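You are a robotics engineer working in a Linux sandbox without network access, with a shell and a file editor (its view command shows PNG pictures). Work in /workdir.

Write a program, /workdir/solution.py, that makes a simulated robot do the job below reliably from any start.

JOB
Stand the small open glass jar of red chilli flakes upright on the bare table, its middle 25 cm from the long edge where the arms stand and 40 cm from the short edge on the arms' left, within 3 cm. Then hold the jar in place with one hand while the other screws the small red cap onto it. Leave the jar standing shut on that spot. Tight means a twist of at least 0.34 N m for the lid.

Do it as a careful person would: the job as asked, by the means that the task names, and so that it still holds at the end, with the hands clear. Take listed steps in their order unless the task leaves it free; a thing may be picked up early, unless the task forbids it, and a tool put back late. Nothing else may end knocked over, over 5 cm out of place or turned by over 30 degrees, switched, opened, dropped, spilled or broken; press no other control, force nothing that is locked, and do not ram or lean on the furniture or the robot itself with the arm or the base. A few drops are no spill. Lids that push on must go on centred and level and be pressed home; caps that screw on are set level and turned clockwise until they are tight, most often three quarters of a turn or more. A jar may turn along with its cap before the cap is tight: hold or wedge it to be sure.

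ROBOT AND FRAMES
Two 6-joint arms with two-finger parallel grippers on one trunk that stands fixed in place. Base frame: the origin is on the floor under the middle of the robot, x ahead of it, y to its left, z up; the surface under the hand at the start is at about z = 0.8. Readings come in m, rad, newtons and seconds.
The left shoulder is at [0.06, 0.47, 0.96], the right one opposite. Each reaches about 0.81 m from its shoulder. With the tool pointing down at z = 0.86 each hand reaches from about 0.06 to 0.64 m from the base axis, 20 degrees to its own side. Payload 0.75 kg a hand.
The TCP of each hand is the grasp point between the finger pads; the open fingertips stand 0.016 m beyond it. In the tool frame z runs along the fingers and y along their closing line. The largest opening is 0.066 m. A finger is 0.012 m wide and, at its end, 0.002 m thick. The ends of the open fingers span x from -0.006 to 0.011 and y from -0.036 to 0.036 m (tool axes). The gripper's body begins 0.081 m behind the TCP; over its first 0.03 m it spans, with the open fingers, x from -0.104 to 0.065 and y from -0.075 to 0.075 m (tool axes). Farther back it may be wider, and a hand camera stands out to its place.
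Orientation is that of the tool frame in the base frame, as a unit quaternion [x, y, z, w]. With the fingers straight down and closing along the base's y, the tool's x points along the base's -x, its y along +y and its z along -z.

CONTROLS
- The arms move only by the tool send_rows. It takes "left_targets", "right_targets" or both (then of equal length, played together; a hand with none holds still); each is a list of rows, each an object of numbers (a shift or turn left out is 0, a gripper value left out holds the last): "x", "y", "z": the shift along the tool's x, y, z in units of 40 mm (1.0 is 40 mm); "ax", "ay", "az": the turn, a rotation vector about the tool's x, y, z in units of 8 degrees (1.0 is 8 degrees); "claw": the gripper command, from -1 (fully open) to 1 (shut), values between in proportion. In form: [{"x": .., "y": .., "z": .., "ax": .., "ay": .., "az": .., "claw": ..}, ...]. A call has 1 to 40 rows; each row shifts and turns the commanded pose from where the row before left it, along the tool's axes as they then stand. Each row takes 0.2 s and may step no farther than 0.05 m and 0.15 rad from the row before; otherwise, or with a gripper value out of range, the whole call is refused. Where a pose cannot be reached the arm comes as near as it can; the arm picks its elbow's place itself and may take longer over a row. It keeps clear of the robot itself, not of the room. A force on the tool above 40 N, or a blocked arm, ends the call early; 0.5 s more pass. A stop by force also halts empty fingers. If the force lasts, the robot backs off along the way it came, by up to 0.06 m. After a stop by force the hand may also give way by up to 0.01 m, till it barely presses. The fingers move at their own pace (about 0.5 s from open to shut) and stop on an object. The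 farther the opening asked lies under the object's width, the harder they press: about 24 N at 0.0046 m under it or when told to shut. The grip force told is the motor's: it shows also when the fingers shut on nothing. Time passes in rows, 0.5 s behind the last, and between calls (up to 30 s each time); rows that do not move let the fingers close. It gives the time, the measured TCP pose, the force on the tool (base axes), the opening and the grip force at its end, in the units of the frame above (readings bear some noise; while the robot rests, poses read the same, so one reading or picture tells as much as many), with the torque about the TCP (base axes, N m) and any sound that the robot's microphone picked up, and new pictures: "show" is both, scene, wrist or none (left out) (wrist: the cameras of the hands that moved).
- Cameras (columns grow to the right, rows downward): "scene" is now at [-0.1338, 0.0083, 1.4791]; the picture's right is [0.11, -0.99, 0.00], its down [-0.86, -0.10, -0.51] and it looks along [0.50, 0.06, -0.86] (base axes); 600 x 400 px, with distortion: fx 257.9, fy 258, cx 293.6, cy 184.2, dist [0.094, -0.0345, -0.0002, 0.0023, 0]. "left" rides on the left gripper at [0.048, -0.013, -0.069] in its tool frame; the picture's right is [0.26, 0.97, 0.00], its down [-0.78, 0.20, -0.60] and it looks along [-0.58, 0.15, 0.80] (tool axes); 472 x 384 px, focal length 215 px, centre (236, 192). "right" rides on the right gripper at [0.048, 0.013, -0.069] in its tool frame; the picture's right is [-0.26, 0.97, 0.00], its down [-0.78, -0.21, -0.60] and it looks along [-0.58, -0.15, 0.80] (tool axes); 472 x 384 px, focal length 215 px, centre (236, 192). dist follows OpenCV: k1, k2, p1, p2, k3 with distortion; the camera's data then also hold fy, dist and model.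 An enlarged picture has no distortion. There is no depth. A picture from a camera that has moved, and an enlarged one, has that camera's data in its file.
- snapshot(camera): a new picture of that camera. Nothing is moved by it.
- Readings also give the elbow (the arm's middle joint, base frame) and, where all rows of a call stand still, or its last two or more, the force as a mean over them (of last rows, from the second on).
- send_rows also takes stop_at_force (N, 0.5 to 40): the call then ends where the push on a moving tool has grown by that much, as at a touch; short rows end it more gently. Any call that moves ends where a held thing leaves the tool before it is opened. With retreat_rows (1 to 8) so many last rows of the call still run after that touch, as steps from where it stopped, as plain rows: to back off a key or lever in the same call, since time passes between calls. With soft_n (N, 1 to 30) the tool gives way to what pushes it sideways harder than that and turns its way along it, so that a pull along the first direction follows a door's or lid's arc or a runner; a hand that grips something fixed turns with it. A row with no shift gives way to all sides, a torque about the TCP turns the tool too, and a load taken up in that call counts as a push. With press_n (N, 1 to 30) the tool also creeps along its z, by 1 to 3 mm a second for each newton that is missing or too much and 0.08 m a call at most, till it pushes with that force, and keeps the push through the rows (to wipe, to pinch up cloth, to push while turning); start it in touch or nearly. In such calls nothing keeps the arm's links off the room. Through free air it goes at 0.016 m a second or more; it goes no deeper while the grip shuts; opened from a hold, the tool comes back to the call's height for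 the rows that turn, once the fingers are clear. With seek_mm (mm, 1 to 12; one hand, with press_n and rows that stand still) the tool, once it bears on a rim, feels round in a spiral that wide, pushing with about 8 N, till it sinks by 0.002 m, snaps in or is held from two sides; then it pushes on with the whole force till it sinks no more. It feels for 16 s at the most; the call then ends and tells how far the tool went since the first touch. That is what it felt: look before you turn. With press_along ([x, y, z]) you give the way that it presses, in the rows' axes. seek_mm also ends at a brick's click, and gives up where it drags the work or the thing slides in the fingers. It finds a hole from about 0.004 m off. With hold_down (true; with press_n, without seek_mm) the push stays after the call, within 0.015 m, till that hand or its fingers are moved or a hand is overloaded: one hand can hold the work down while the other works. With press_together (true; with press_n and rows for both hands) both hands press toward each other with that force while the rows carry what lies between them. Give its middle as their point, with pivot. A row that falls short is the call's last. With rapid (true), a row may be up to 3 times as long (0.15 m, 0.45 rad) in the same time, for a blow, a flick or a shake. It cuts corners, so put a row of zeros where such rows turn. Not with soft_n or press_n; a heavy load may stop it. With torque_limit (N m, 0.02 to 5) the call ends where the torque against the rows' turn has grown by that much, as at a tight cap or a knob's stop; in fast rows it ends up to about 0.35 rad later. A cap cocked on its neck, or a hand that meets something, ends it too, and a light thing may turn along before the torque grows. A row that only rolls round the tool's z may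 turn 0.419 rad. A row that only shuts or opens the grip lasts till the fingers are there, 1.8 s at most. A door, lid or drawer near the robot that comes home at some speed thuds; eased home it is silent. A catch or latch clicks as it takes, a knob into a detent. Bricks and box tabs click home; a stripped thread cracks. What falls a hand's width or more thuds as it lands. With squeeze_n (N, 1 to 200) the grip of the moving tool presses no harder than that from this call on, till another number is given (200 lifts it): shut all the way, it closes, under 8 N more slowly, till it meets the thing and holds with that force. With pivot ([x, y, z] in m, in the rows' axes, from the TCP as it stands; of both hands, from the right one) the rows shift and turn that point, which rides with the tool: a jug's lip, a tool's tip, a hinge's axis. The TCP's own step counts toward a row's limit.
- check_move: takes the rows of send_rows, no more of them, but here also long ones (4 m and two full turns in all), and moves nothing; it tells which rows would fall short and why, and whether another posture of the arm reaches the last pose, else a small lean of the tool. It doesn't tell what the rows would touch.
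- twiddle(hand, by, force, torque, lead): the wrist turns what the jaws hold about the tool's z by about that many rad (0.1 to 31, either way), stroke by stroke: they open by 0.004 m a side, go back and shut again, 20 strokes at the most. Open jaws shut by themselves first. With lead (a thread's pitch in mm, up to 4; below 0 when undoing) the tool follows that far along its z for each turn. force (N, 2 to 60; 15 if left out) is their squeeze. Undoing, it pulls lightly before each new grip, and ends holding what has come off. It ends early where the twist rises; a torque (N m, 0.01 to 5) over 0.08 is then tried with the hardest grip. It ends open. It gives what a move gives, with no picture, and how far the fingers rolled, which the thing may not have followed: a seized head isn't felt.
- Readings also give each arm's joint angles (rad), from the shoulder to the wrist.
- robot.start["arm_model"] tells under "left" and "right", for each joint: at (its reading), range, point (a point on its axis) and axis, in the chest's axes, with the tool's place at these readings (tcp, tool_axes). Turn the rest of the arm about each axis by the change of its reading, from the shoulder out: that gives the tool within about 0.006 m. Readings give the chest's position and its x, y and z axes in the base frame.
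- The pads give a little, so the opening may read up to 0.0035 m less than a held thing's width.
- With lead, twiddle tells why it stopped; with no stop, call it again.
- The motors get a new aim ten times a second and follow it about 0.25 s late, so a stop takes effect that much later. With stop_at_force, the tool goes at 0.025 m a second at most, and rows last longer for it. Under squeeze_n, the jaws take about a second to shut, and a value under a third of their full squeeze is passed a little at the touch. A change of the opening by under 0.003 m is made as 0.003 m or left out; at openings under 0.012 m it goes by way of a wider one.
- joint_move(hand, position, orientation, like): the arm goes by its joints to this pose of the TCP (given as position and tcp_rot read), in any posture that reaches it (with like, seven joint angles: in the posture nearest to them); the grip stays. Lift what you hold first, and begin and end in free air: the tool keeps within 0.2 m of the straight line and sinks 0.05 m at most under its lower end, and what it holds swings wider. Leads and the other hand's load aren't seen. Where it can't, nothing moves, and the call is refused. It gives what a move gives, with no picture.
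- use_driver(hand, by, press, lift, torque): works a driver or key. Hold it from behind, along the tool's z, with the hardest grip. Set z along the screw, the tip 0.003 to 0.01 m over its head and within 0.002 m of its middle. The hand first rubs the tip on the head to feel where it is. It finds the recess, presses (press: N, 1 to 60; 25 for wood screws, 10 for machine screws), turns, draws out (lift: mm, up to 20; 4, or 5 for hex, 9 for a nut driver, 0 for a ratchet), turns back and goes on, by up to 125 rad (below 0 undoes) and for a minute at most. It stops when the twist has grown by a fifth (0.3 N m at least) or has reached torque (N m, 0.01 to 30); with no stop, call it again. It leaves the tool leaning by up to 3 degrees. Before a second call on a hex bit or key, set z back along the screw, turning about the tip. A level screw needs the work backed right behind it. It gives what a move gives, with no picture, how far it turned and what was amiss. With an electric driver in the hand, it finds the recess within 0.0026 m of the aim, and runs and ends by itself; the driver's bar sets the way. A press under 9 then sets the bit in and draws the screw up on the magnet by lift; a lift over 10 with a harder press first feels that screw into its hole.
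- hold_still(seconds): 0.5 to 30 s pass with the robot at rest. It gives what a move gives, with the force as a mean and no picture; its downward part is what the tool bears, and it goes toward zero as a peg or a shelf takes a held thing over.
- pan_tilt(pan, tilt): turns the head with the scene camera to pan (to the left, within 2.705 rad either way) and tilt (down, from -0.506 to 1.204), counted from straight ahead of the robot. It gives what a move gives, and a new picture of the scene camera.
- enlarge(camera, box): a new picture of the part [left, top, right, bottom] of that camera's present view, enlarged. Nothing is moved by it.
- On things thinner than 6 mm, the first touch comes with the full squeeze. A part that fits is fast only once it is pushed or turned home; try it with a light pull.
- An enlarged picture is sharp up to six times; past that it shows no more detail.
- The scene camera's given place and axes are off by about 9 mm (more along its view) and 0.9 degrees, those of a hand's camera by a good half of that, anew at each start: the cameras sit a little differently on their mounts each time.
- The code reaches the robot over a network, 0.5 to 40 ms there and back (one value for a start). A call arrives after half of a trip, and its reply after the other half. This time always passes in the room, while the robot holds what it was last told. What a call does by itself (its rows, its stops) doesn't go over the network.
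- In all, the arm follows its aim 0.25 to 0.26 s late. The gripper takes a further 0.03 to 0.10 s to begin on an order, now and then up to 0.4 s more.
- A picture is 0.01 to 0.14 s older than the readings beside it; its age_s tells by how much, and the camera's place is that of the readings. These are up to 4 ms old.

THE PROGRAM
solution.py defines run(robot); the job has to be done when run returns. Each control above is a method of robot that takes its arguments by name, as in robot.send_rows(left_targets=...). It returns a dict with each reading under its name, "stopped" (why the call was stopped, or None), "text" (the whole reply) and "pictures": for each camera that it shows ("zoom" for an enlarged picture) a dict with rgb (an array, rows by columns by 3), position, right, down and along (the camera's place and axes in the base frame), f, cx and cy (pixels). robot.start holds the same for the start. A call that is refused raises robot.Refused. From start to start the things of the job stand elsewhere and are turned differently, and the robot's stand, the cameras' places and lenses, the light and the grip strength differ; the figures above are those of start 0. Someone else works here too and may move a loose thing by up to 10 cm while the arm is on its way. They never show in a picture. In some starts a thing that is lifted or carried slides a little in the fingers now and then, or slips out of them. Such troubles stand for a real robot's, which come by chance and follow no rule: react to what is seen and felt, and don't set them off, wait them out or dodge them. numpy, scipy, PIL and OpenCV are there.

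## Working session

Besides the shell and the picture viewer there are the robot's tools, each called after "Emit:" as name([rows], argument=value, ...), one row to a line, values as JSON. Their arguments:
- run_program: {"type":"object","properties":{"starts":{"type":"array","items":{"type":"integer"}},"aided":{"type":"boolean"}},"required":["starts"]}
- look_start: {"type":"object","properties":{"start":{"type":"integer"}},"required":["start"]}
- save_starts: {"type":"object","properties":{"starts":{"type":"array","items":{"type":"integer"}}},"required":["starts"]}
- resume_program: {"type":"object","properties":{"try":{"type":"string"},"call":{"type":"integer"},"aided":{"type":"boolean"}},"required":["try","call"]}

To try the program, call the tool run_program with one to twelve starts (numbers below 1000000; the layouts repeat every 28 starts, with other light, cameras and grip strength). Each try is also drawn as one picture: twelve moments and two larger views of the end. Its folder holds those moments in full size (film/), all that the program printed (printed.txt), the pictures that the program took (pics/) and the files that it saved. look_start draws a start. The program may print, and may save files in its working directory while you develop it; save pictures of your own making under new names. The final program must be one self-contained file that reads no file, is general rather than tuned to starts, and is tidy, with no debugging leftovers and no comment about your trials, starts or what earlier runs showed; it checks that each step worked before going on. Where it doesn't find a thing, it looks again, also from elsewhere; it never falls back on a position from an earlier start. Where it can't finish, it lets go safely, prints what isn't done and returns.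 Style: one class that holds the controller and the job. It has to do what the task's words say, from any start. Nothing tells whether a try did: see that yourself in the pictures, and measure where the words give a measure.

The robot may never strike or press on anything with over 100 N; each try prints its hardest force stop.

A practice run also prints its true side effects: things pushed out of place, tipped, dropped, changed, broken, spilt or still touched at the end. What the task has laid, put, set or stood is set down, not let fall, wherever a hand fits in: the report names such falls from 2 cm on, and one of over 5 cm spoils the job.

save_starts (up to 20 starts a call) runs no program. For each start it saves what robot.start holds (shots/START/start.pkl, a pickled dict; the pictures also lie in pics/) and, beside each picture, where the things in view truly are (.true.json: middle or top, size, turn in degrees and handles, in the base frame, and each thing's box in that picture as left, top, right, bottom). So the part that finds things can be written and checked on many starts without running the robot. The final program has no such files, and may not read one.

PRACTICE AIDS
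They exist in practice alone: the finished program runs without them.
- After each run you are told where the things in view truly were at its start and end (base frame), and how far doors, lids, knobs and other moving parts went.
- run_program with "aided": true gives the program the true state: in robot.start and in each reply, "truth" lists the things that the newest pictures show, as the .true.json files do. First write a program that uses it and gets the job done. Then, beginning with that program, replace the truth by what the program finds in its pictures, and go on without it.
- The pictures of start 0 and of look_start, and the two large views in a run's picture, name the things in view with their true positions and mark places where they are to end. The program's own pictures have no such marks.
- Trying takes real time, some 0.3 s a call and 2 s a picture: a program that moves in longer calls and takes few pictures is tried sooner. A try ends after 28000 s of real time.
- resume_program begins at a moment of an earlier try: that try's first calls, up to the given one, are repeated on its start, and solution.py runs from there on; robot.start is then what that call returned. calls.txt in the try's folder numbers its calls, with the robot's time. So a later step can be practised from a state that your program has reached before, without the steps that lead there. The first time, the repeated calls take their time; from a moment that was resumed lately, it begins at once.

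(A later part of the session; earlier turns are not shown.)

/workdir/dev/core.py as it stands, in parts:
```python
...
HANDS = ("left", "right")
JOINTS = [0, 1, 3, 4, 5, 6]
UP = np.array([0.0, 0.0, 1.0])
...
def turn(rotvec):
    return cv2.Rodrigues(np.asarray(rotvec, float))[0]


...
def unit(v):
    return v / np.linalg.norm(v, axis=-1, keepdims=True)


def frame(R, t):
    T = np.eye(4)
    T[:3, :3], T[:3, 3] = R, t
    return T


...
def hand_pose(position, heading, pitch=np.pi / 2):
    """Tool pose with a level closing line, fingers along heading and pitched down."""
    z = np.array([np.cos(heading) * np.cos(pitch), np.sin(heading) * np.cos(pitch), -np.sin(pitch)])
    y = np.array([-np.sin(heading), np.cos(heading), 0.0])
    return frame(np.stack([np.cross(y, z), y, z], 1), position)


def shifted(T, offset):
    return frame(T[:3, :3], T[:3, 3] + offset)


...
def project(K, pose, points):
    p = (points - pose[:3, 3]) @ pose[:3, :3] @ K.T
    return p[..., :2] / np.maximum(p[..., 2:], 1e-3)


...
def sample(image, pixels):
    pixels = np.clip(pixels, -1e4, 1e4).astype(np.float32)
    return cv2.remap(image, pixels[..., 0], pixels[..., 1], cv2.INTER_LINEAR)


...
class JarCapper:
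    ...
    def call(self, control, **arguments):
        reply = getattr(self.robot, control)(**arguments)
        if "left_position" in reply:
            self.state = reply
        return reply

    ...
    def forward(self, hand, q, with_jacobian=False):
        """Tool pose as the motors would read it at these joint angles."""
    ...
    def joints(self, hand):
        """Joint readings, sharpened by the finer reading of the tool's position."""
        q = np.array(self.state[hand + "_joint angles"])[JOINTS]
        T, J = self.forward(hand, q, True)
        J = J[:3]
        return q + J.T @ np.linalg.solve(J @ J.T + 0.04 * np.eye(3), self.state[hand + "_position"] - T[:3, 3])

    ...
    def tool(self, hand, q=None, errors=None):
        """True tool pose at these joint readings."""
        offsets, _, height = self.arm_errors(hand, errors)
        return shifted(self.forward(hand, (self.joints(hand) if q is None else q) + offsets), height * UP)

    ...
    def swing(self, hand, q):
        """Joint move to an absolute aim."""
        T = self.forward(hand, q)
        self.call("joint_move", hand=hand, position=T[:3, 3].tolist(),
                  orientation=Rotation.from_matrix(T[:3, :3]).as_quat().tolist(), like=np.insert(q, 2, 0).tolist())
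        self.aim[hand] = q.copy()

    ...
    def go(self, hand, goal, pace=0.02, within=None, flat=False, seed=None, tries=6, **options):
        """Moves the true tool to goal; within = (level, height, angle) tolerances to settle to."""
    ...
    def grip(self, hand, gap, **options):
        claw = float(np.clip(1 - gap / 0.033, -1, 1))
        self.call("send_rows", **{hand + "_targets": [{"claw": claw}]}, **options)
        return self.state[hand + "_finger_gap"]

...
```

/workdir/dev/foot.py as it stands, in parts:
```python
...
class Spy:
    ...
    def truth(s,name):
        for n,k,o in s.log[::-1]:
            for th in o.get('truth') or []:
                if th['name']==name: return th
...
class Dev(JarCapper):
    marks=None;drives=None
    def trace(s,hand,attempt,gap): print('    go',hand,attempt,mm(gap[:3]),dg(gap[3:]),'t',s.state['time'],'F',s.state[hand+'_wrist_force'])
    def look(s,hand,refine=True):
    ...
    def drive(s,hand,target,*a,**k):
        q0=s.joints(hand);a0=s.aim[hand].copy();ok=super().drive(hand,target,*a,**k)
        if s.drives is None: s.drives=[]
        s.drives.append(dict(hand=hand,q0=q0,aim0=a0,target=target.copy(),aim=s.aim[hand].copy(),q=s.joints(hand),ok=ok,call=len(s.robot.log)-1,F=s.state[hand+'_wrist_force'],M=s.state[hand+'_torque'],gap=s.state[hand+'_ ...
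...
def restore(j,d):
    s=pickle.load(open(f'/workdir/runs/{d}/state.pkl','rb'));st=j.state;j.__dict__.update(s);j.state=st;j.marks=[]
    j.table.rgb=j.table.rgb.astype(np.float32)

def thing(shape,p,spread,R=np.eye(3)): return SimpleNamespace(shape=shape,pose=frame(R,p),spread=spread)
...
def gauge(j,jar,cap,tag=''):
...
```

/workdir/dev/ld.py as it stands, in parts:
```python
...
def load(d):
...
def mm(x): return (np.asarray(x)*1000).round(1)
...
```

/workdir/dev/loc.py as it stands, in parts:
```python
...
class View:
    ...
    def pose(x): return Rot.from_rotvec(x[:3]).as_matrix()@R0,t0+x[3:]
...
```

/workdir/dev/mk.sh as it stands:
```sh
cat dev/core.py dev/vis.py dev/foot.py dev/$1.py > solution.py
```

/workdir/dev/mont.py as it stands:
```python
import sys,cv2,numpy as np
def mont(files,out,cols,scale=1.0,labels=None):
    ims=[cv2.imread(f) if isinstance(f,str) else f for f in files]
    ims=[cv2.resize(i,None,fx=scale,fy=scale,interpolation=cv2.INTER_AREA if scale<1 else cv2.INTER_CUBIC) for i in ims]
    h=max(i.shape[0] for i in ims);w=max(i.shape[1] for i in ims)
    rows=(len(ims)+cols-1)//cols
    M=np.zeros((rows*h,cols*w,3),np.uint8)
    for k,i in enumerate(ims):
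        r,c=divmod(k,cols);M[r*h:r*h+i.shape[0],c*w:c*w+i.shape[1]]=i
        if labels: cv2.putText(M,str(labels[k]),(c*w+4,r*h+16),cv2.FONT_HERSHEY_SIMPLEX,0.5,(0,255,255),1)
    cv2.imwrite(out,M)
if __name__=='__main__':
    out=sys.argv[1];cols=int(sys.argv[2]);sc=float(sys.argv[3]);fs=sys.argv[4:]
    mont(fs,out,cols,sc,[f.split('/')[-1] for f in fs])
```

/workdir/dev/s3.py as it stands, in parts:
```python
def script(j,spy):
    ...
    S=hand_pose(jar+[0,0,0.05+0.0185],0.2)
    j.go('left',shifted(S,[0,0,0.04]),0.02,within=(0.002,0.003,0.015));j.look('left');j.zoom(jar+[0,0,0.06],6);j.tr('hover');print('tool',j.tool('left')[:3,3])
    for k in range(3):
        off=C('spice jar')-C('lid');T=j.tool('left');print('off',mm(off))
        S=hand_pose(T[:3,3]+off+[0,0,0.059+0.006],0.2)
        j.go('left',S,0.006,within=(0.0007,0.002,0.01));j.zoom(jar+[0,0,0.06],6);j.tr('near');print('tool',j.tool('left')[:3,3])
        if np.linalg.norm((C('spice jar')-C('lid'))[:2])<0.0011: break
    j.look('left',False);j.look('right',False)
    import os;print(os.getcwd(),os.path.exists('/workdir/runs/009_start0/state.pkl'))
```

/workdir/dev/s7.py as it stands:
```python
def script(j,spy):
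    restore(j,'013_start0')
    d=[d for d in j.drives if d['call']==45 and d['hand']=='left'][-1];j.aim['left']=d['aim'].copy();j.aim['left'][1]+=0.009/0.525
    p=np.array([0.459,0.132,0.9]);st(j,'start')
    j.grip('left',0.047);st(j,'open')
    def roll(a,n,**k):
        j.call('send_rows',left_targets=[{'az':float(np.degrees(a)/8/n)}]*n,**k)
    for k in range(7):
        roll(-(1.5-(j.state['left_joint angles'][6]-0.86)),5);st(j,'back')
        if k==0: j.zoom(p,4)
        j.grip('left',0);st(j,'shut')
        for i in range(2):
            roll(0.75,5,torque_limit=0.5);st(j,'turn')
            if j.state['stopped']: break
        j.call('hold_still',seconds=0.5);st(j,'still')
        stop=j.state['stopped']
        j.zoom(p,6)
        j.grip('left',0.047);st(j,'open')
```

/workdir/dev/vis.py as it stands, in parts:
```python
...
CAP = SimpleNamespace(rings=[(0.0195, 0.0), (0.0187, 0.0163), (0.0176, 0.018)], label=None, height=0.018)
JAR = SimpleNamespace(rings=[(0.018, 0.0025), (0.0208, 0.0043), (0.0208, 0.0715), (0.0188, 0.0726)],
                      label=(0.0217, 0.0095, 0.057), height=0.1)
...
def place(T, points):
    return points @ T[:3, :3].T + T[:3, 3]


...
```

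```bash
cd /workdir; cat > dev/s8.py <<'E'
def script(j,spy):
    restore(j,'012_start0')
    C=lambda n:np.array(spy.truth(n)['centre'])+[0.003,-0.002,0]
    j.go('left',shifted(j.tool('left'),[0,0,0.012]),0.005)
    jar=thing(JAR,C('spice jar')-[0,0,0.05],(0.005,0.001,0.02));cap=thing(CAP,C('lid')-[0,0,0.009],(0.005,0.005,0.1))
    def G(tag,free=False):
        global local
        if free: cap.pose=frame(np.eye(3),C('lid')-[0,0,0.009])
        else: cap.pose=j.tool('left')@local
        d=gauge(j,jar,cap,tag);local=np.linalg.inv(j.tool('left'))@cap.pose;return d
    G('first',True)
    for a,r in ((0,2),(90,2.5),(180,2.5),(270,2.5),(45,3.5),(135,3.5),(225,3.5),(315,3.5),(0,5),(90,5)):
        off=r*1e-3*np.array([np.cos(np.radians(a)),np.sin(np.radians(a)),0])-[0.0006,0.0008,0]
        R=turn(np.cross(cap.pose[:3,2],UP))
        want=frame(R@cap.pose[:3,:3],place(jar.pose,0.104*UP)+off)
        j.go('left',want@np.linalg.inv(local),0.005,within=(0.001,0.002,0.015),tries=3)
        z=(j.tool('left')@local)[2,3]-0.9
        q=j.joints('left');q[1]+=(z+0.002)/0.525;j.drive('left',q,0.004);d=G('%d %.1f touch'%(a,r))
        j.grip('left',0.047);j.call('hold_still',seconds=0.5);d=G('   open',True)
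        j.go('left',hand_pose(place(cap.pose,0.0195*UP),0.2),0.005,within=(0.0015,0.002,0.02),tries=3)
        j.grip('left',0);d=G('   grip',True)
        j.go('left',shifted(j.tool('left'),[0,0,0.008-d[2]]),0.005);d=G('   up',True)
E
sh dev/mk.sh s8
```

```text
(no output)
```

Emit:
resume_program(try="012_start0", call=82, aided=true)

```text
start 0: the program ran to its end; ended at 306 s after 167 calls; force stops 7, the hardest at 40 N; side effects: spice chilli is still touched; picture: runs/015_start0/film.png
truly, at the start (base frame, m): spice jar middle [0.39, -0.19, 0.858], turned -90.0 degrees; plank table top [0.77, -0.39, 0.8], turned -90.0 degrees; lid middle [0.35, 0.07, 0.809], turned -90.0 degrees; cereal bowl middle [0.39, -0.19, 0.834], turned -90.0 degrees; onion piece middle [0.64, -0.282, 0.82], turned 49.0 degrees; onion piece middle [0.646, -0.308, 0.822], turned -90.0 degrees; onion piece middle [0.658, -0.259, 0.82], turned 47.0 degrees; onion piece middle [0.659, -0.277, 0.82], turned -90.0 degrees; onion piece middle [0.681, -0.256, 0.82], turned -149.0 degrees; onion piece middle [0.663, -0.381, 0.822], turned -90.0 degrees
truly, at the end (base frame, m): spice jar middle [0.416, 0.159, 0.852], turned -62.0 degrees; plank table top [0.77, -0.39, 0.8], turned -90.0 degrees; lid middle [0.334, 0.265, 0.809], turned -16.0 degrees; kitchen scale middle [0.61, 0.395, 0.809], turned -90.0 degrees; cereal bowl middle [0.39, -0.19, 0.834], turned -90.0 degrees
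truly, parts that move: kitchen scale tare button slides from 0 (shut) to 2 (open) mm: -0 at the start, -0 to -0 on the way, -0 at the end
```

```bash
cd /workdir; d=$(ls -d runs/* | tail -1); grep -v -e "joints allow.*\]$" -e "look #.*False" -e "go left" -e " up #" $d/out.txt | sed 's/\[0\.[0-9. ]*\] \[[01]\.[0-9. ]*\] |/|/' | cut -c1-170
```

```text
 gauge first #3 off [2.5 0.5 7.7] tilts [0.36 0.38] [4.22 0.92] | truth [3. 1. 8.] 0 4 yaw -77.0 -92.0 L [459.  131.9 931.4] F [-2.2, 2.3, -7.9]
 gauge 0 2.0 touch #8 off [ 0.2  0.  -2.9] tilts [0.42 0.44] [-0.1  -0.96] | truth [ 0.  0. -2.] 0 1 yaw -77.0 -92.0 L [455.4 131.1 920.5] F [-4.0, 4.9, 1.5]
 gauge    open #12 off [ -0.6  -0.6 -12. ] tilts [0.62 0.5 ] [0.2  0.22] | truth [  0.   0. -11.] 0 0 yaw -77.0 -92.0 L [455.6 130.9 920.6] F [-5.2, 4.6, -1.9]
 gauge    grip #16 off [ -0.5  -0.6 -12.1] tilts [0.82 0.97] [0.06 0.77] | truth [  0.   1. -11.] 1 1 yaw -77.0 -92.0 L [458.1 132.1 907.1] F [-11.4, 8.4, 0.7]
 gauge 90 2.5 touch #23 off [-2.   1.8  0.2] tilts [0.8  1.07] [ 0.21 -0.88] | truth [-1.  3.  1.] 1 1 yaw -77.0 -92.0 L [456.4 134.2 919.4] F [-2.7, 1.9, 7.2]
 gauge    open #27 off [-0.9 -0.2 -6.6] tilts [1.15 0.88] [-15.93  16.51] | truth [-3.  4. -7.] 1 23 yaw -77.0 -101.0 L [456.7 133.9 919.6] F [-5.9, 4.6, -2.8]
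 gauge    grip #31 off [-1.2  2.9 -6.7] tilts [1.   2.38] [-8.65 -2.22] | truth [-2.  7. -7.] 2 29 yaw -76.0 -104.0 L [451.8 138.6 912.8] F [8.5, -7.1, -1.3]
 gauge 180 2.5 touch #40 off [ 0.3 -0.5 -8.1] tilts [0.82 3.21] [-7.05 18.78] | truth [ 0.  5. -8.] 4 21 yaw -76.0 -101.0 L [454.3 136.1 918. ] F [-9.7, 9.0, 4.0]
 gauge    open #44 off [ -0.2  -0.5 -11.9] tilts [0.95 3.32] [0.78 3.51] | truth [  0.   4. -12.] 4 4 yaw -76.0 -99.0 L [454.3 135.8 918.3] F [1.4, -1.0, 0.6]
 gauge    grip #48 off [ -0.2  -0.9 -12. ] tilts [1.24 4.29] [1.18 5.17] | truth [  1.   4. -12.] 5 5 yaw -76.0 -99.0 L [458.3 136.2 913.6] F [19.8, -15.9, 0.7]
 gauge 270 2.5 touch #57 off [-0.9 -2.2 -2.3] tilts [1.71 5.09] [-1.38 -0.66] | truth [ 0.  3. -2.] 6 3 yaw -76.0 -100.0 L [458.2 133.6 920.8] F [-4.4, 3.9, 6.2]
 gauge    open #61 off [-0.2 -0.9 -6.4] tilts [2.08 5.46] [ -6.44 -10.99] | truth [ 0.  2. -6.] 6 14 yaw -76.0 -100.0 L [458.3 133.3 920.7] F [-6.4, 5.5, -2.3]
 gauge    grip #65 off [-0.6 -0.6 -3. ] tilts [1.54 3.95] [-8.3  -1.82] | truth [ 0.  3. -2.] 3 9 yaw -76.0 -102.0 L [455.8 133.2 920.1] F [19.7, -17.0, 0.1]
 gauge 45 3.5 touch #74 off [1.8 2.2 0.1] tilts [0.64 2.23] [1.91 0.14] | truth [2. 4. 1.] 2 2 yaw -76.0 -102.0 L [459.  134.2 919.9] F [-8.1, 5.2, 8.8]
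 gauge    open #78 off [ 2.9  4.1 -7.4] tilts [0.33 1.57] [0.35 2.59] | truth [ 3.  6. -6.] 1 32 yaw -76.0 -99.0 L [458.9 134.  919.9] F [-0.4, 1.5, -0.9]
 gauge    grip #83 off [ 3.5  5.5 -5.2] tilts [0.21 1.97] [3.8  4.86] | truth [ 3.  7. -6.] 2 31 yaw -76.0 -100.0 L [459.  137.1 916.6] F [18.0, -14.4, 0.3]
 gauge 135 3.5 touch #92 off [-4.8 -1.1  3.2] tilts [0.55 2.33] [ 6.87 12.94] | truth [-4.  3.  3.] 3 14 yaw -76.0 -104.0 L [451.  132.4 924.3] F [1.7, -1.3, 12.6]
 gauge    open #96 off [-120.   128.4  -98.3] tilts [0.61 2.53] [-1.    2.19] | truth [-119.  132. -101.] 3 180 yaw -76.0 -16.0 L [449.2 132.2 913.3] F [-13.3, 13.5, -1.4
   #97 send_rows stopped in row 19 (left hand): the force on the tool passed its limit at 40 N (the readings are from after the stop) (hand on the other arm); the command
 gauge    grip #100 off [-120.1  132.1  -99.7] tilts [0.62 2.33] [4.25 0.2 ] | truth [ -97.  113. -102.] 23 180 yaw -66.0 -16.0 L [418.3 157.1 902.4] F [-7.4, 4.5, 2.1]
 gauge 225 3.5 touch #109 off [-116.1  112.9  -39. ] tilts [0.53 2.6 ] [ 7.33 -5.77] | truth [ -97.  113. -102.] 23 180 yaw -66.0 -16.0 L [ 425.8  110.6 1070.3] F [1.5, -
 gauge    open #113 off [-119.2  134.3  -99.3] tilts [0.52 2.41] [5.52 0.2 ] | truth [ -97.  113. -102.] 23 180 yaw -66.0 -16.0 L [ 427.6  108.7 1060.2] F [1.8, -1.8, -4.
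   #114 send_rows left hand out of reach, approached as far as the arm can: row 1 (row 1: joint 5 at its end (1 is at the shoulder); short by 0.007 m and 0.035 rad)
 gauge    grip #117 off [-119.   134.   -99.7] tilts [0.48 2.58] [4.52 0.98] | truth [ -97.  113. -102.] 23 180 yaw -66.0 -16.0 L [ 427.4  108.9 1060.9] F [1.4, -0.5, -4.
   #124 send_rows stopped in row 21 (left hand): the force on the tool passed its limit at 40 N (the readings are from after the stop) (hand on the other arm); the comman
 gauge 315 3.5 touch #126 off [-95.5 149.7 -78.7] tilts [0.48 2.47] [ 0.43 -4.78] | truth [ -92.  108. -116.] 22 180 yaw -66.0 -16.0 L [426.5 120.2 929.3] F [6.2, -8.5, 2
 gauge    open #130 off [-117.   132.  -100.5] tilts [0.46 2.55] [3.35 2.61] | truth [ -92.  108. -116.] 22 180 yaw -66.0 -16.0 L [426.8 120.6 929.4] F [2.4, -3.5, 0.1]
   #131 send_rows stopped in row 9 (left hand): the force on the tool passed its limit at 40 N (the readings are from after the stop) (hand on the other arm); the command
 gauge    grip #134 off [-117.8  132.4 -100.3] tilts [0.56 2.28] [ 4.17 -2.87] | truth [ -86.  106. -106.] 24 180 yaw -64.0 -16.0 L [425.6 114.  922.5] F [1.4, -1.4, 3.0]
   #135 send_rows left hand out of reach, approached as far as the arm can: row 12 (row 12: the arm would meet the other arm; short by 0.004 m and 0.017 rad)
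   #138 send_rows left hand out of reach, approached as far as the arm can: row 1 (row 1: the arm would meet the other arm; short by 0.005 m and 0.035 rad)
   #139 send_rows stopped in row 19 (left hand): the force on the tool passed its limit at 40 N (the readings are from after the stop) (hand on the other arm); the comman
 gauge 0 5.0 touch #141 off [-113.9  132.5 -101.4] tilts [0.81 1.52] [ 1.93 -2.25] | truth [ -85.  107. -102.] 25 180 yaw -64.0 -16.0 L [423.5 114.5 910.9] F [3.7, -5.0, 
 gauge    open #145 off [-114.   132.4 -101.3] tilts [0.89 1.46] [ 2.66 -2.89] | truth [ -85.  107. -102.] 25 180 yaw -64.0 -16.0 L [422.1 113.4 910.4] F [8.1, -12.9, 4.6
   #146 send_rows stopped in row 8 (left hand): the force on the tool passed its limit at 40 N (the readings are from after the stop) (hand on the other arm); the command
 gauge    grip #149 off [-114.1  135.3 -102. ] tilts [1.1  1.15] [ 2.63 -3.61] | truth [ -81.  105. -102.] 25 180 yaw -62.0 -16.0 L [418.2 113.2 910.7] F [-15.4, 18.9, -2
   #153 send_rows left hand out of reach, approached as far as the arm can: row 3 (row 3: the arm would meet the other arm; short by 0.002 m and 0.052 rad)
   #154 send_rows stopped in row 24 (left hand): the force on the tool passed its limit at 40 N (the readings are from after the stop) (hand on the other arm); the comman
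 gauge 90 5.0 touch #156 off [-82.2 144.2 -76.9] tilts [1.15 1.17] [ 0.   -4.02] | truth [ -81.  103. -113.] 24 180 yaw -62.0 -16.0 L [424.1 113.  927.3] F [-9.2, 11.9, 1
 gauge    open #160 off [-112.   134.6 -101.3] tilts [1.09 1.3 ] [ 2.48 -2.63] | truth [ -80.  103. -111.] 25 180 yaw -62.0 -16.0 L [423.6 112.9 922.9] F [10.5, -15.5, 2.
   #161 send_rows stopped in row 9 (left hand): the force on the tool passed its limit at 40 N (the readings are from after the stop) (hand on the other arm); the command
 gauge    grip #164 off [-112.2  138.1 -102.8] tilts [1.08 0.91] [ 1.9  -2.52] | truth [ -82.  106. -102.] 26 180 yaw -62.0 -16.0 L [426.7 107.4 918.1] F [-10.2, 13.3, -1
   #165 send_rows left hand out of reach, approached as far as the arm can: row 5 (row 5: the arm would meet the other arm; short by 0.005 m and 0.035 rad)
```

```bash
cd /workdir; cat > dev/t.py <<'E'
from ld import *
import json,glob
S=pickle.load(open('/workdir/shots/0/start.pkl','rb'))
print(np.array(S['arm_model']['right']['range']))
def elbow(sh,p,pitch):
    d=np.hypot(p[0]-0.06,p[1]-sh)-0.2*np.cos(pitch);dz=p[2]+0.2*np.sin(pitch)-0.96;D=np.hypot(d,dz)
    c=(D*D-0.306**2-0.3**2)/(2*0.306*0.3);return np.arccos(np.clip(c,-1,1))+0.196
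for s in range(28):
    T={}
    for f in glob.glob(f'/workdir/shots/{s}/pics/*.true.json'):
        t=json.load(open(f));t=t if isinstance(t,list) else t.get('things',t)
        for x in t: T[x['name']]=x
    jar=np.array(T['spice jar']['centre']);lid=np.array(T['lid']['centre']);bowl=np.array(T['cereal bowl']['centre']);g=lid+[0.11,0.06,0]
    u=unit(np.array([0.06,-0.47])-g[:2]);b=bowl[:2]-g[:2]
    print(s,'jar',jar[:2],'goal',g[:2],'bowl along/side %.3f %.3f'%(b@u,np.cross(np.r_[u,0],np.r_[b,0])[2]),'reach %.3f'%np.hypot(jar[0]-0.06,jar[1]+0.47),'elb45/60 %.2f %.2f'%(elbow(-0.47,jar+[0,0,0.005],0.785),elbow(-0.47,jar+[0,0,0.005],1.047)),'L %.2f'%elbow(0.47,[*g[:2],0.925],1.571),'jar-bowl',mm(jar-bowl)[:2])
E
cd dev; python3 t.py
```

```text
[[-3.0543  3.0543]
 [-1.8151  1.2217]
 [ 0.      0.    ]
 [ 0.0349  3.1067]
 [-3.0543  3.0543]
 [-1.8326  2.1991]
 [-3.0543  3.0543]]
0 jar [ 0.39 -0.19] goal [0.46 0.13] bowl along/side 0.305 0.119 reach 0.433 elb45/60 2.32 2.14 L 1.06 jar-bowl [0. 0.]
1 jar [ 0.39  -0.162] goal [0.46 0.13] bowl along/side 0.282 0.104 reach 0.451 elb45/60 2.25 2.07 L 1.06 jar-bowl [0. 0.]
2 jar [ 0.39  -0.223] goal [0.46 0.13] bowl along/side 0.333 0.138 reach 0.412 elb45/60 2.40 2.22 L 1.06 jar-bowl [0. 0.]
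3 jar [ 0.388 -0.16 ] goal [0.51 0.08] bowl along/side 0.263 0.058 reach 0.451 elb45/60 2.25 2.07 L 0.20 jar-bowl [0. 0.]
4 jar [ 0.44  -0.261] goal [0.51 0.13] bowl along/side 0.355 0.179 reach 0.434 elb45/60 2.32 2.14 L 0.69 jar-bowl [0. 0.]
5 jar [ 0.39  -0.174] goal [0.46 0.13] bowl along/side 0.292 0.110 reach 0.443 elb45/60 2.28 2.10 L 1.06 jar-bowl [0. 0.]
6 jar [ 0.44  -0.253] goal [0.51 0.13] bowl along/side 0.348 0.174 reach 0.438 elb45/60 2.30 2.12 L 0.69 jar-bowl [0. 0.]
7 jar [ 0.316 -0.11 ] goal [0.51 0.13] bowl along/side 0.308 -0.011 reach 0.442 elb45/60 2.29 2.11 L 0.69 jar-bowl [0. 0.]
8 jar [ 0.42 -0.16] goal [0.46 0.08] bowl along/side 0.218 0.109 reach 0.475 elb45/60 2.16 1.97 L 0.75 jar-bowl [0. 0.]
9 jar [ 0.39  -0.268] goal [0.46 0.08] bowl along/side 0.323 0.148 reach 0.387 elb45/60 2.49 2.31 L 0.75 jar-bowl [0. 0.]
10 jar [ 0.44  -0.236] goal [0.51 0.13] bowl along/side 0.335 0.164 reach 0.446 elb45/60 2.27 2.09 L 0.69 jar-bowl [0. 0.]
11 jar [ 0.264 -0.11 ] goal [0.46 0.13] bowl along/side 0.308 -0.030 reach 0.414 elb45/60 2.39 2.21 L 1.06 jar-bowl [0. 0.]
12 jar [ 0.39  -0.312] goal [0.46 0.08] bowl along/side 0.358 0.174 reach 0.366 elb45/60 2.56 2.39 L 0.75 jar-bowl [0. 0.]
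13 jar [ 0.39  -0.239] goal [0.46 0.08] bowl along/side 0.299 0.131 reach 0.403 elb45/60 2.43 2.26 L 0.75 jar-bowl [0. 0.]
14 jar [ 0.39 -0.29] goal [0.46 0.13] bowl along/side 0.388 0.175 reach 0.376 elb45/60 2.53 2.35 L 1.06 jar-bowl [0. 0.]
15 jar [ 0.39  -0.061] goal [0.46 0.13] bowl along/side 0.198 0.048 reach 0.526 elb45/60 1.95 1.75 L 1.06 jar-bowl [0. 0.]
16 jar [ 0.39  -0.126] goal [0.46 0.08] bowl along/side 0.208 0.065 reach 0.477 elb45/60 2.15 1.96 L 0.75 jar-bowl [0. 0.]
17 jar [ 0.336 -0.16 ] goal [0.46 0.08] bowl along/side 0.267 0.041 reach 0.415 elb45/60 2.39 2.21 L 0.75 jar-bowl [0. 0.]
18 jar [ 0.39 -0.2 ] goal [0.46 0.08] bowl along/side 0.268 0.108 reach 0.426 elb45/60 2.35 2.17 L 0.75 jar-bowl [0. 0.]
19 jar [ 0.433 -0.16 ] goal [0.46 0.08] bowl along/side 0.210 0.119 reach 0.485 elb45/60 2.12 1.93 L 0.75 jar-bowl [0. 0.]
20 jar [ 0.39  -0.219] goal [0.46 0.13] bowl along/side 0.329 0.135 reach 0.415 elb45/60 2.39 2.21 L 1.06 jar-bowl [0. 0.]
21 jar [ 0.44  -0.066] goal [0.51 0.13] bowl along/side 0.199 0.062 reach 0.555 elb45/60 1.83 1.61 L 0.69 jar-bowl [0. 0.]
22 jar [ 0.39  -0.277] goal [0.46 0.13] bowl along/side 0.377 0.168 reach 0.382 elb45/60 2.51 2.33 L 1.06 jar-bowl [0. 0.]
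23 jar [ 0.39  -0.294] goal [0.46 0.08] bowl along/side 0.344 0.163 reach 0.374 elb45/60 2.54 2.36 L 0.75 jar-bowl [0. 0.]
24 jar [ 0.455 -0.16 ] goal [0.46 0.08] bowl along/side 0.197 0.137 reach 0.502 elb45/60 2.05 1.85 L 0.75 jar-bowl [0. 0.]
25 jar [ 0.39  -0.258] goal [0.46 0.13] bowl along/side 0.362 0.157 reach 0.392 elb45/60 2.47 2.29 L 1.06 jar-bowl [0. 0.]
26 jar [ 0.44  -0.291] goal [0.51 0.13] bowl along/side 0.379 0.197 reach 0.420 elb45/60 2.37 2.19 L 0.69 jar-bowl [0. 0.]
27 jar [ 0.39  -0.119] goal [0.46 0.08] bowl along/side 0.202 0.060 reach 0.482 elb45/60 2.13 1.94 L 0.75 jar-bowl [0. 0.]
```

```bash
cd /workdir; cat > dev/t.py <<'E'
from ld import *
import glob
import matplotlib;matplotlib.use('Agg')
import matplotlib.pyplot as plt
fig,ax=plt.subplots(2,2,figsize=(12,8))
for d in ['007_start1','008_start3','008_start11','008_start15','008_start22','009_start0','012_start0','013_start0']:
    try: j=load(d)
    except Exception as e: print(d,e);continue
    L=pickle.load(open(f'/workdir/runs/{d}/log.pkl','rb'));P=[]
    for n,k,o in L:
        if 'left_position' not in o: continue
        for h in HANDS:
            if n=='send_rows' and h+'_targets' not in k or n=='joint_move' and k['hand']!=h or n not in('send_rows','joint_move'): continue
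            q=np.array(o[h+'_joint angles'])[JOINTS];T,J=j.forward(h,q,True);tau=J.T@np.r_[o[h+'_wrist_force'],o[h+'_torque']]
            P.append([q[2],np.linalg.norm(o[h+'_wrist_force']),*tau,np.hypot(T[0,3]-0.06,abs(T[1,3]-(0.47 if h=='left' else -0.47)))])
    P=np.array(P);ax[0,0].plot(P[:,0],P[:,1],'.',label=d);ax[0,1].plot(P[:,8],P[:,3],'.');ax[1,0].plot(P[:,0],P[:,4],'.');ax[1,1].plot(P[:,2],P[:,6],'.')
ax[0,0].legend(fontsize=7);ax[0,0].set_title('|F| vs elbow');ax[0,1].set_title('shoulder tau vs reach');ax[1,0].set_title('elbow tau vs elbow');ax[1,1].set_title('pitch tau vs waist tau')
plt.tight_layout();plt.savefig('/workdir/dev/m.png',dpi=90)
E
cd dev; python3 t.py
```

```text
Traceback (most recent call last):
  File "/workdir/dev/t.py", line 3, in <module>
    import matplotlib;matplotlib.use('Agg')
    ^^^^^^^^^^^^^^^^^
ModuleNotFoundError: No module named 'matplotlib'
```

View /workdir/dev/m.png

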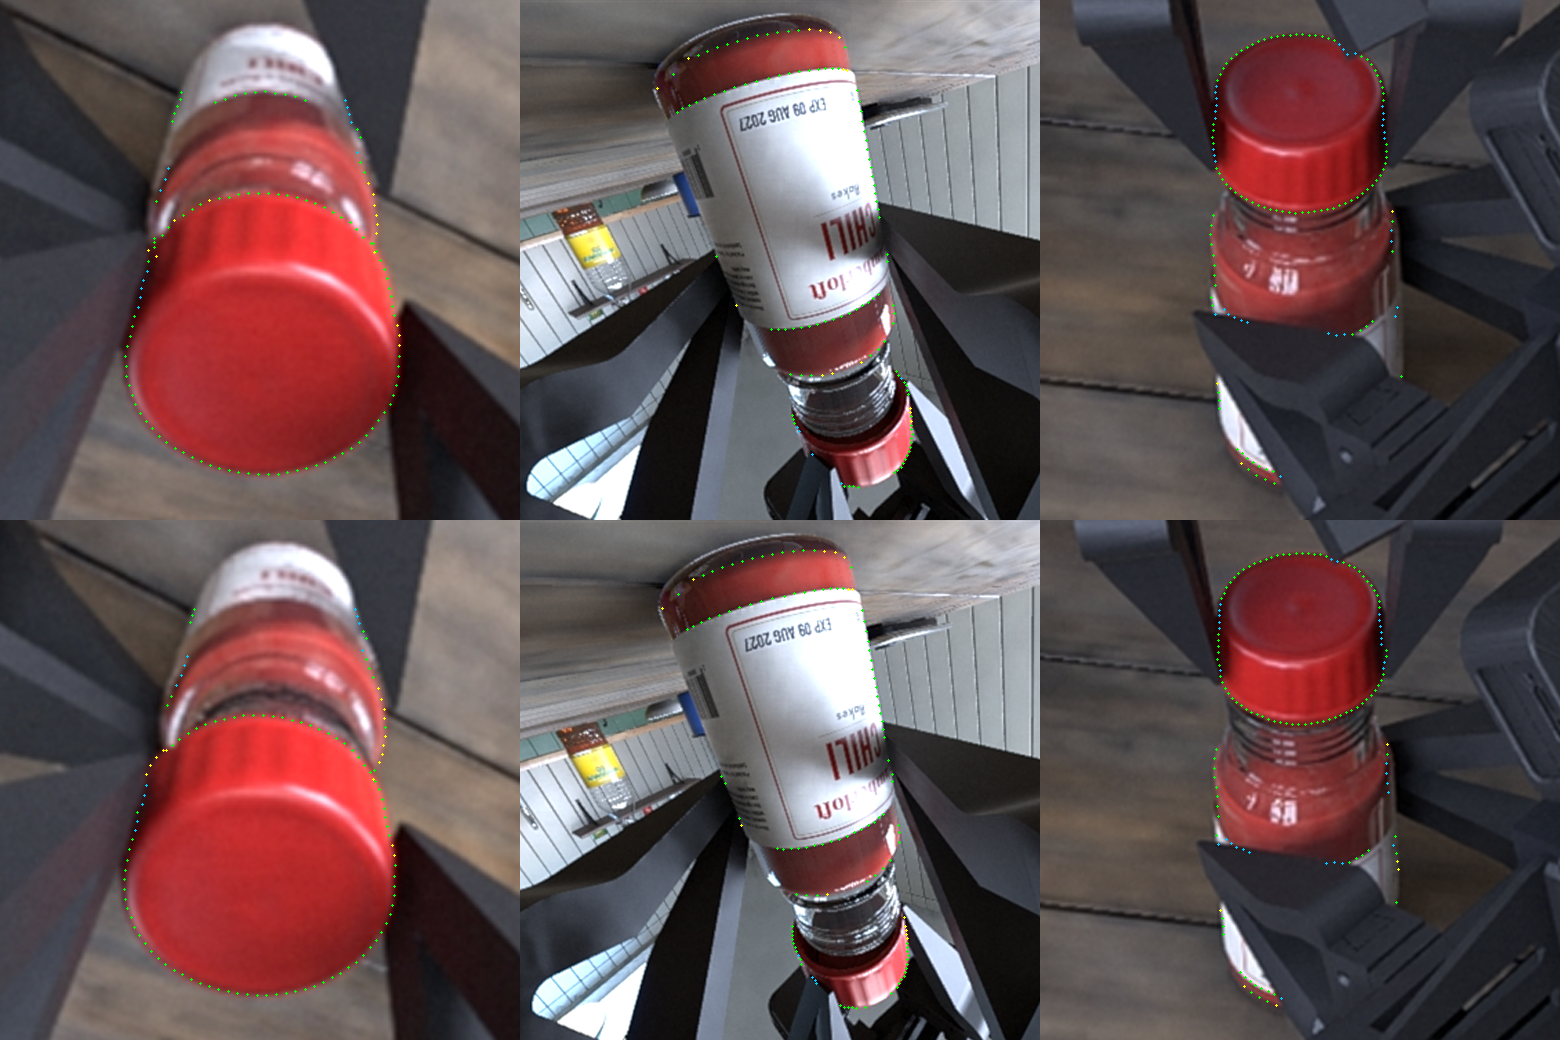

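```bash
cd /workdir; cat > dev/t.py <<'E'
from ld import *
import glob
A=[]
for d in ['007_start1','008_start3','008_start11','008_start15','008_start22','009_start0','012_start0','013_start0']:
    j=load(d)
    L=pickle.load(open(f'/workdir/runs/{d}/log.pkl','rb'));P=[]
    for n,k,o in L:
        if 'left_position' not in o: continue
        for h in HANDS:
            if n=='send_rows' and h+'_targets' not in k or n=='joint_move' and k['hand']!=h or n not in('send_rows','joint_move'): continue
            q=np.array(o[h+'_joint angles'])[JOINTS];T,J=j.forward(h,q,True);tau=J.T@np.r_[o[h+'_wrist_force'],o[h+'_torque']]
            P.append([q[2],np.linalg.norm(o[h+'_wrist_force']),*tau])
    P=np.array(P);A.append(P);print(d,len(P),'tau lo',np.percentile(P[:,2:],3,axis=0).round(2),'hi',np.percentile(P[:,2:],97,axis=0).round(2))
A=np.vstack(A)
for lo,hi in ((0.3,0.6),(0.6,0.8),(0.8,1),(1,1.2),(1.2,1.5),(1.5,2),(2,3)):
    k=(A[:,0]>lo)&(A[:,0]<=hi)
    if k.any(): print(lo,hi,k.sum(),'max F',A[k,1].max().round(1),'sh',A[k,3].min().round(1),A[k,3].max().round(1),'el',A[k,4].min().round(1),A[k,4].max().round(1))
E
cd dev; python3 t.py
```

```text
007_start1 25 tau lo [-0.66 -2.75 -5.36 -0.29 -3.62 -0.05] hi [0.64 2.8  6.54 0.29 4.86 0.08]
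008_start3 38 tau lo [-2.59 -2.9  -4.36 -0.97 -3.1  -0.07] hi [2.45 4.49 7.14 0.6  5.33 0.06]
008_start11 32 tau lo [-0.85 -2.86 -5.39 -0.25 -3.72 -0.07] hi [0.87 4.72 5.95 0.32 4.63 0.1 ]
008_start15 33 tau lo [-2.38 -2.86 -6.33 -1.03 -4.26 -0.07] hi [2.44 2.94 6.65 0.81 4.64 0.07]
008_start22 35 tau lo [-1.42 -3.18 -5.48 -0.37 -4.15 -0.09] hi [0.86 2.69 6.6  0.43 4.53 0.11]
009_start0 48 tau lo [-0.74 -3.71 -6.09 -0.18 -4.21 -0.07] hi [0.78 5.62 7.4  0.27 5.75 0.08]
012_start0 71 tau lo [-0.92 -3.33 -6.01 -0.22 -4.04 -0.1 ] hi [0.61 4.81 7.2  0.29 6.05 0.08]
013_start0 134 tau lo [-0.86 -6.44 -6.85 -0.28 -5.06 -0.05] hi [0.67 4.04 6.58 0.21 4.46 0.07]
0.3 0.6 5 max F 36.8 sh -6.2 5.2 el -7.9 7.8
0.6 0.8 5 max F 36.0 sh -9.7 4.9 el -9.1 8.5
0.8 1 39 max F 30.1 sh -3.5 3.7 el -3.3 7.6
1 1.2 155 max F 29.8 sh -8.5 5.9 el -7.1 7.1
1.2 1.5 105 max F 25.2 sh -6.9 6.3 el -6.5 5.5
1.5 2 69 max F 20.4 sh -2.1 7.1 el -5.0 4.7
2 3 38 max F 14.2 sh -2.5 5.0 el -4.6 4.8
```

```bash
cd /workdir; cat > dev/t.py <<'E'
from ld import *
ims=[]
for d in ['007_start1','008_start3','008_start11','008_start15','008_start22','012_start0']:
    j=load(d)
    xs=np.arange(0.72,0.08,-0.0015);ys=np.arange(0.68,-0.1,-0.0015);Y,X=np.meshgrid(ys,xs)
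    im=sample(j.table.rgb,project(j.table.K,j.table.pose,np.stack([X,Y,0*X+0.8],-1)))[...,::-1]
    ims.append(np.clip(im*130/np.median(im[im>0]),0,255).astype(np.uint8))
mont(ims,'/workdir/dev/m.png',3,1.0)
E
cd dev; python3 t.py
```

```text
(no output)
```

View /workdir/dev/m.png

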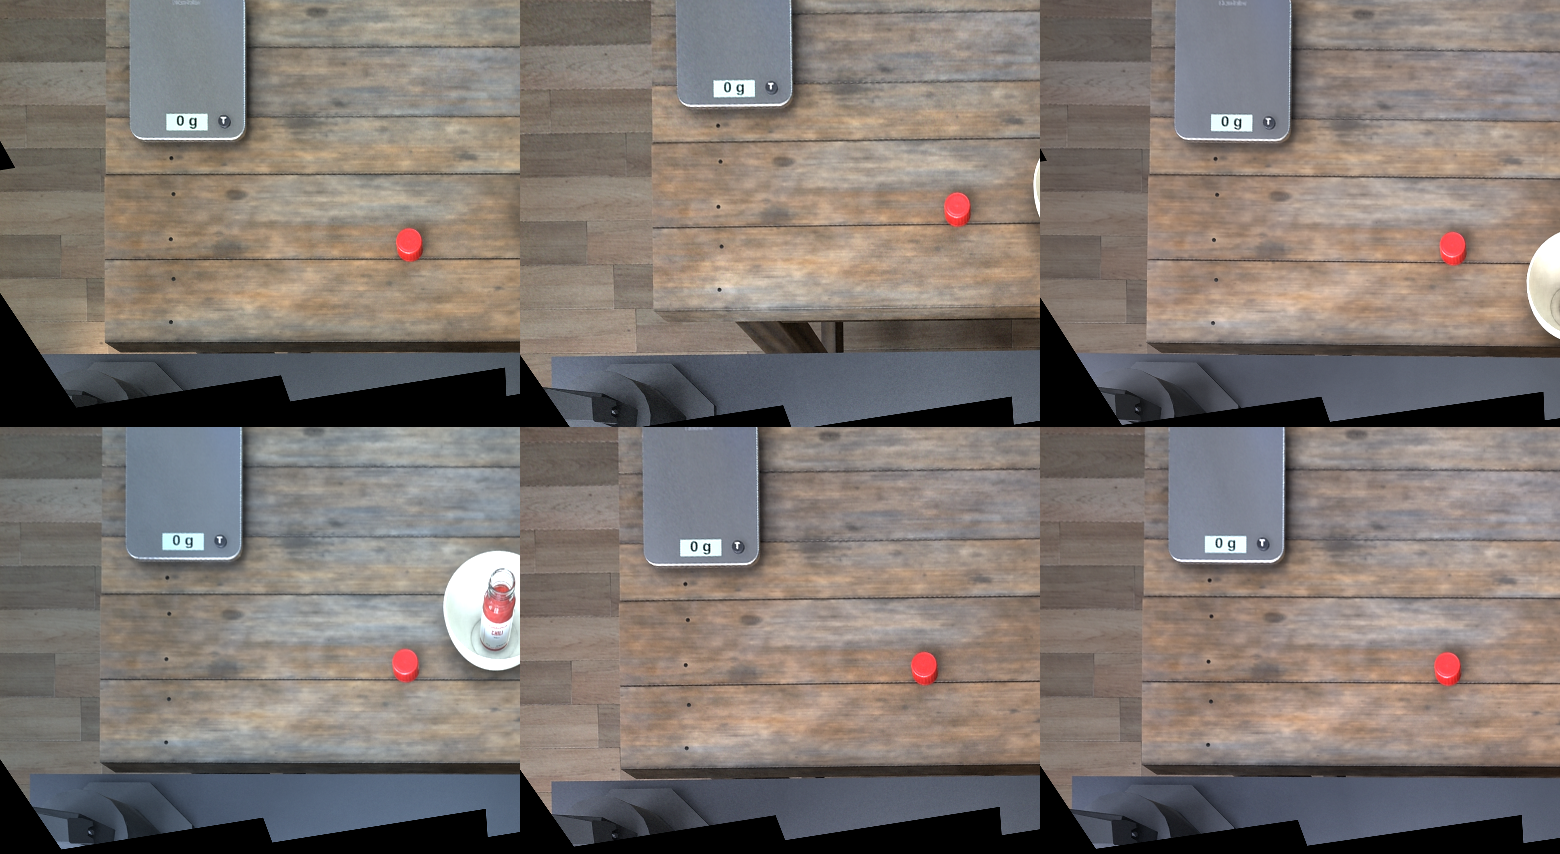

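```bash
cd /workdir; ls; ls dev runs; wc -l dev/*; cat dev/mk.sh
```

```text
dev
pics
runs
shots
solution.py
start0
dev:
base.py
core.py
fit0.py
foot.py
fric.py
kin.py
ld.py
loc.py
loc0.py
m.png
m0.png
m18.png
m27.png
m9.png
mk.sh
mont.py
o.png
ortho.py
s1.py
s2.py
s3.py
s4.py
s5.py
s6.py
s7.py
s8.py
summ.py
t.py
vis.py

runs:
003_start0
004_start0
004_start1
004_start4
004_start9
005_start3
006_start15
006_start3
007_start1
008_start11
008_start15
008_start22
008_start3
009_start0
010_start0
011_start0
012_start0
013_start0
014_start0
015_start0
      55 dev/base.py
     391 dev/core.py
      36 dev/fit0.py
      81 dev/foot.py
      25 dev/fric.py
      40 dev/kin.py
      32 dev/ld.py
     109 dev/loc.py
      22 dev/loc0.py
    6211 dev/m.png
   11063 dev/m0.png
   10238 dev/m18.png
    9214 dev/m27.png
    9102 dev/m9.png
       1 dev/mk.sh
      14 dev/mont.py
    9321 dev/o.png
      29 dev/ortho.py
      25 dev/s1.py
      45 dev/s2.py
      61 dev/s3.py
      13 dev/s4.py
      57 dev/s5.py
      25 dev/s6.py
      18 dev/s7.py
      22 dev/s8.py
      11 dev/summ.py
       8 dev/t.py
     119 dev/vis.py
   56388 total
cat dev/core.py dev/vis.py dev/foot.py dev/$1.py > solution.py
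```

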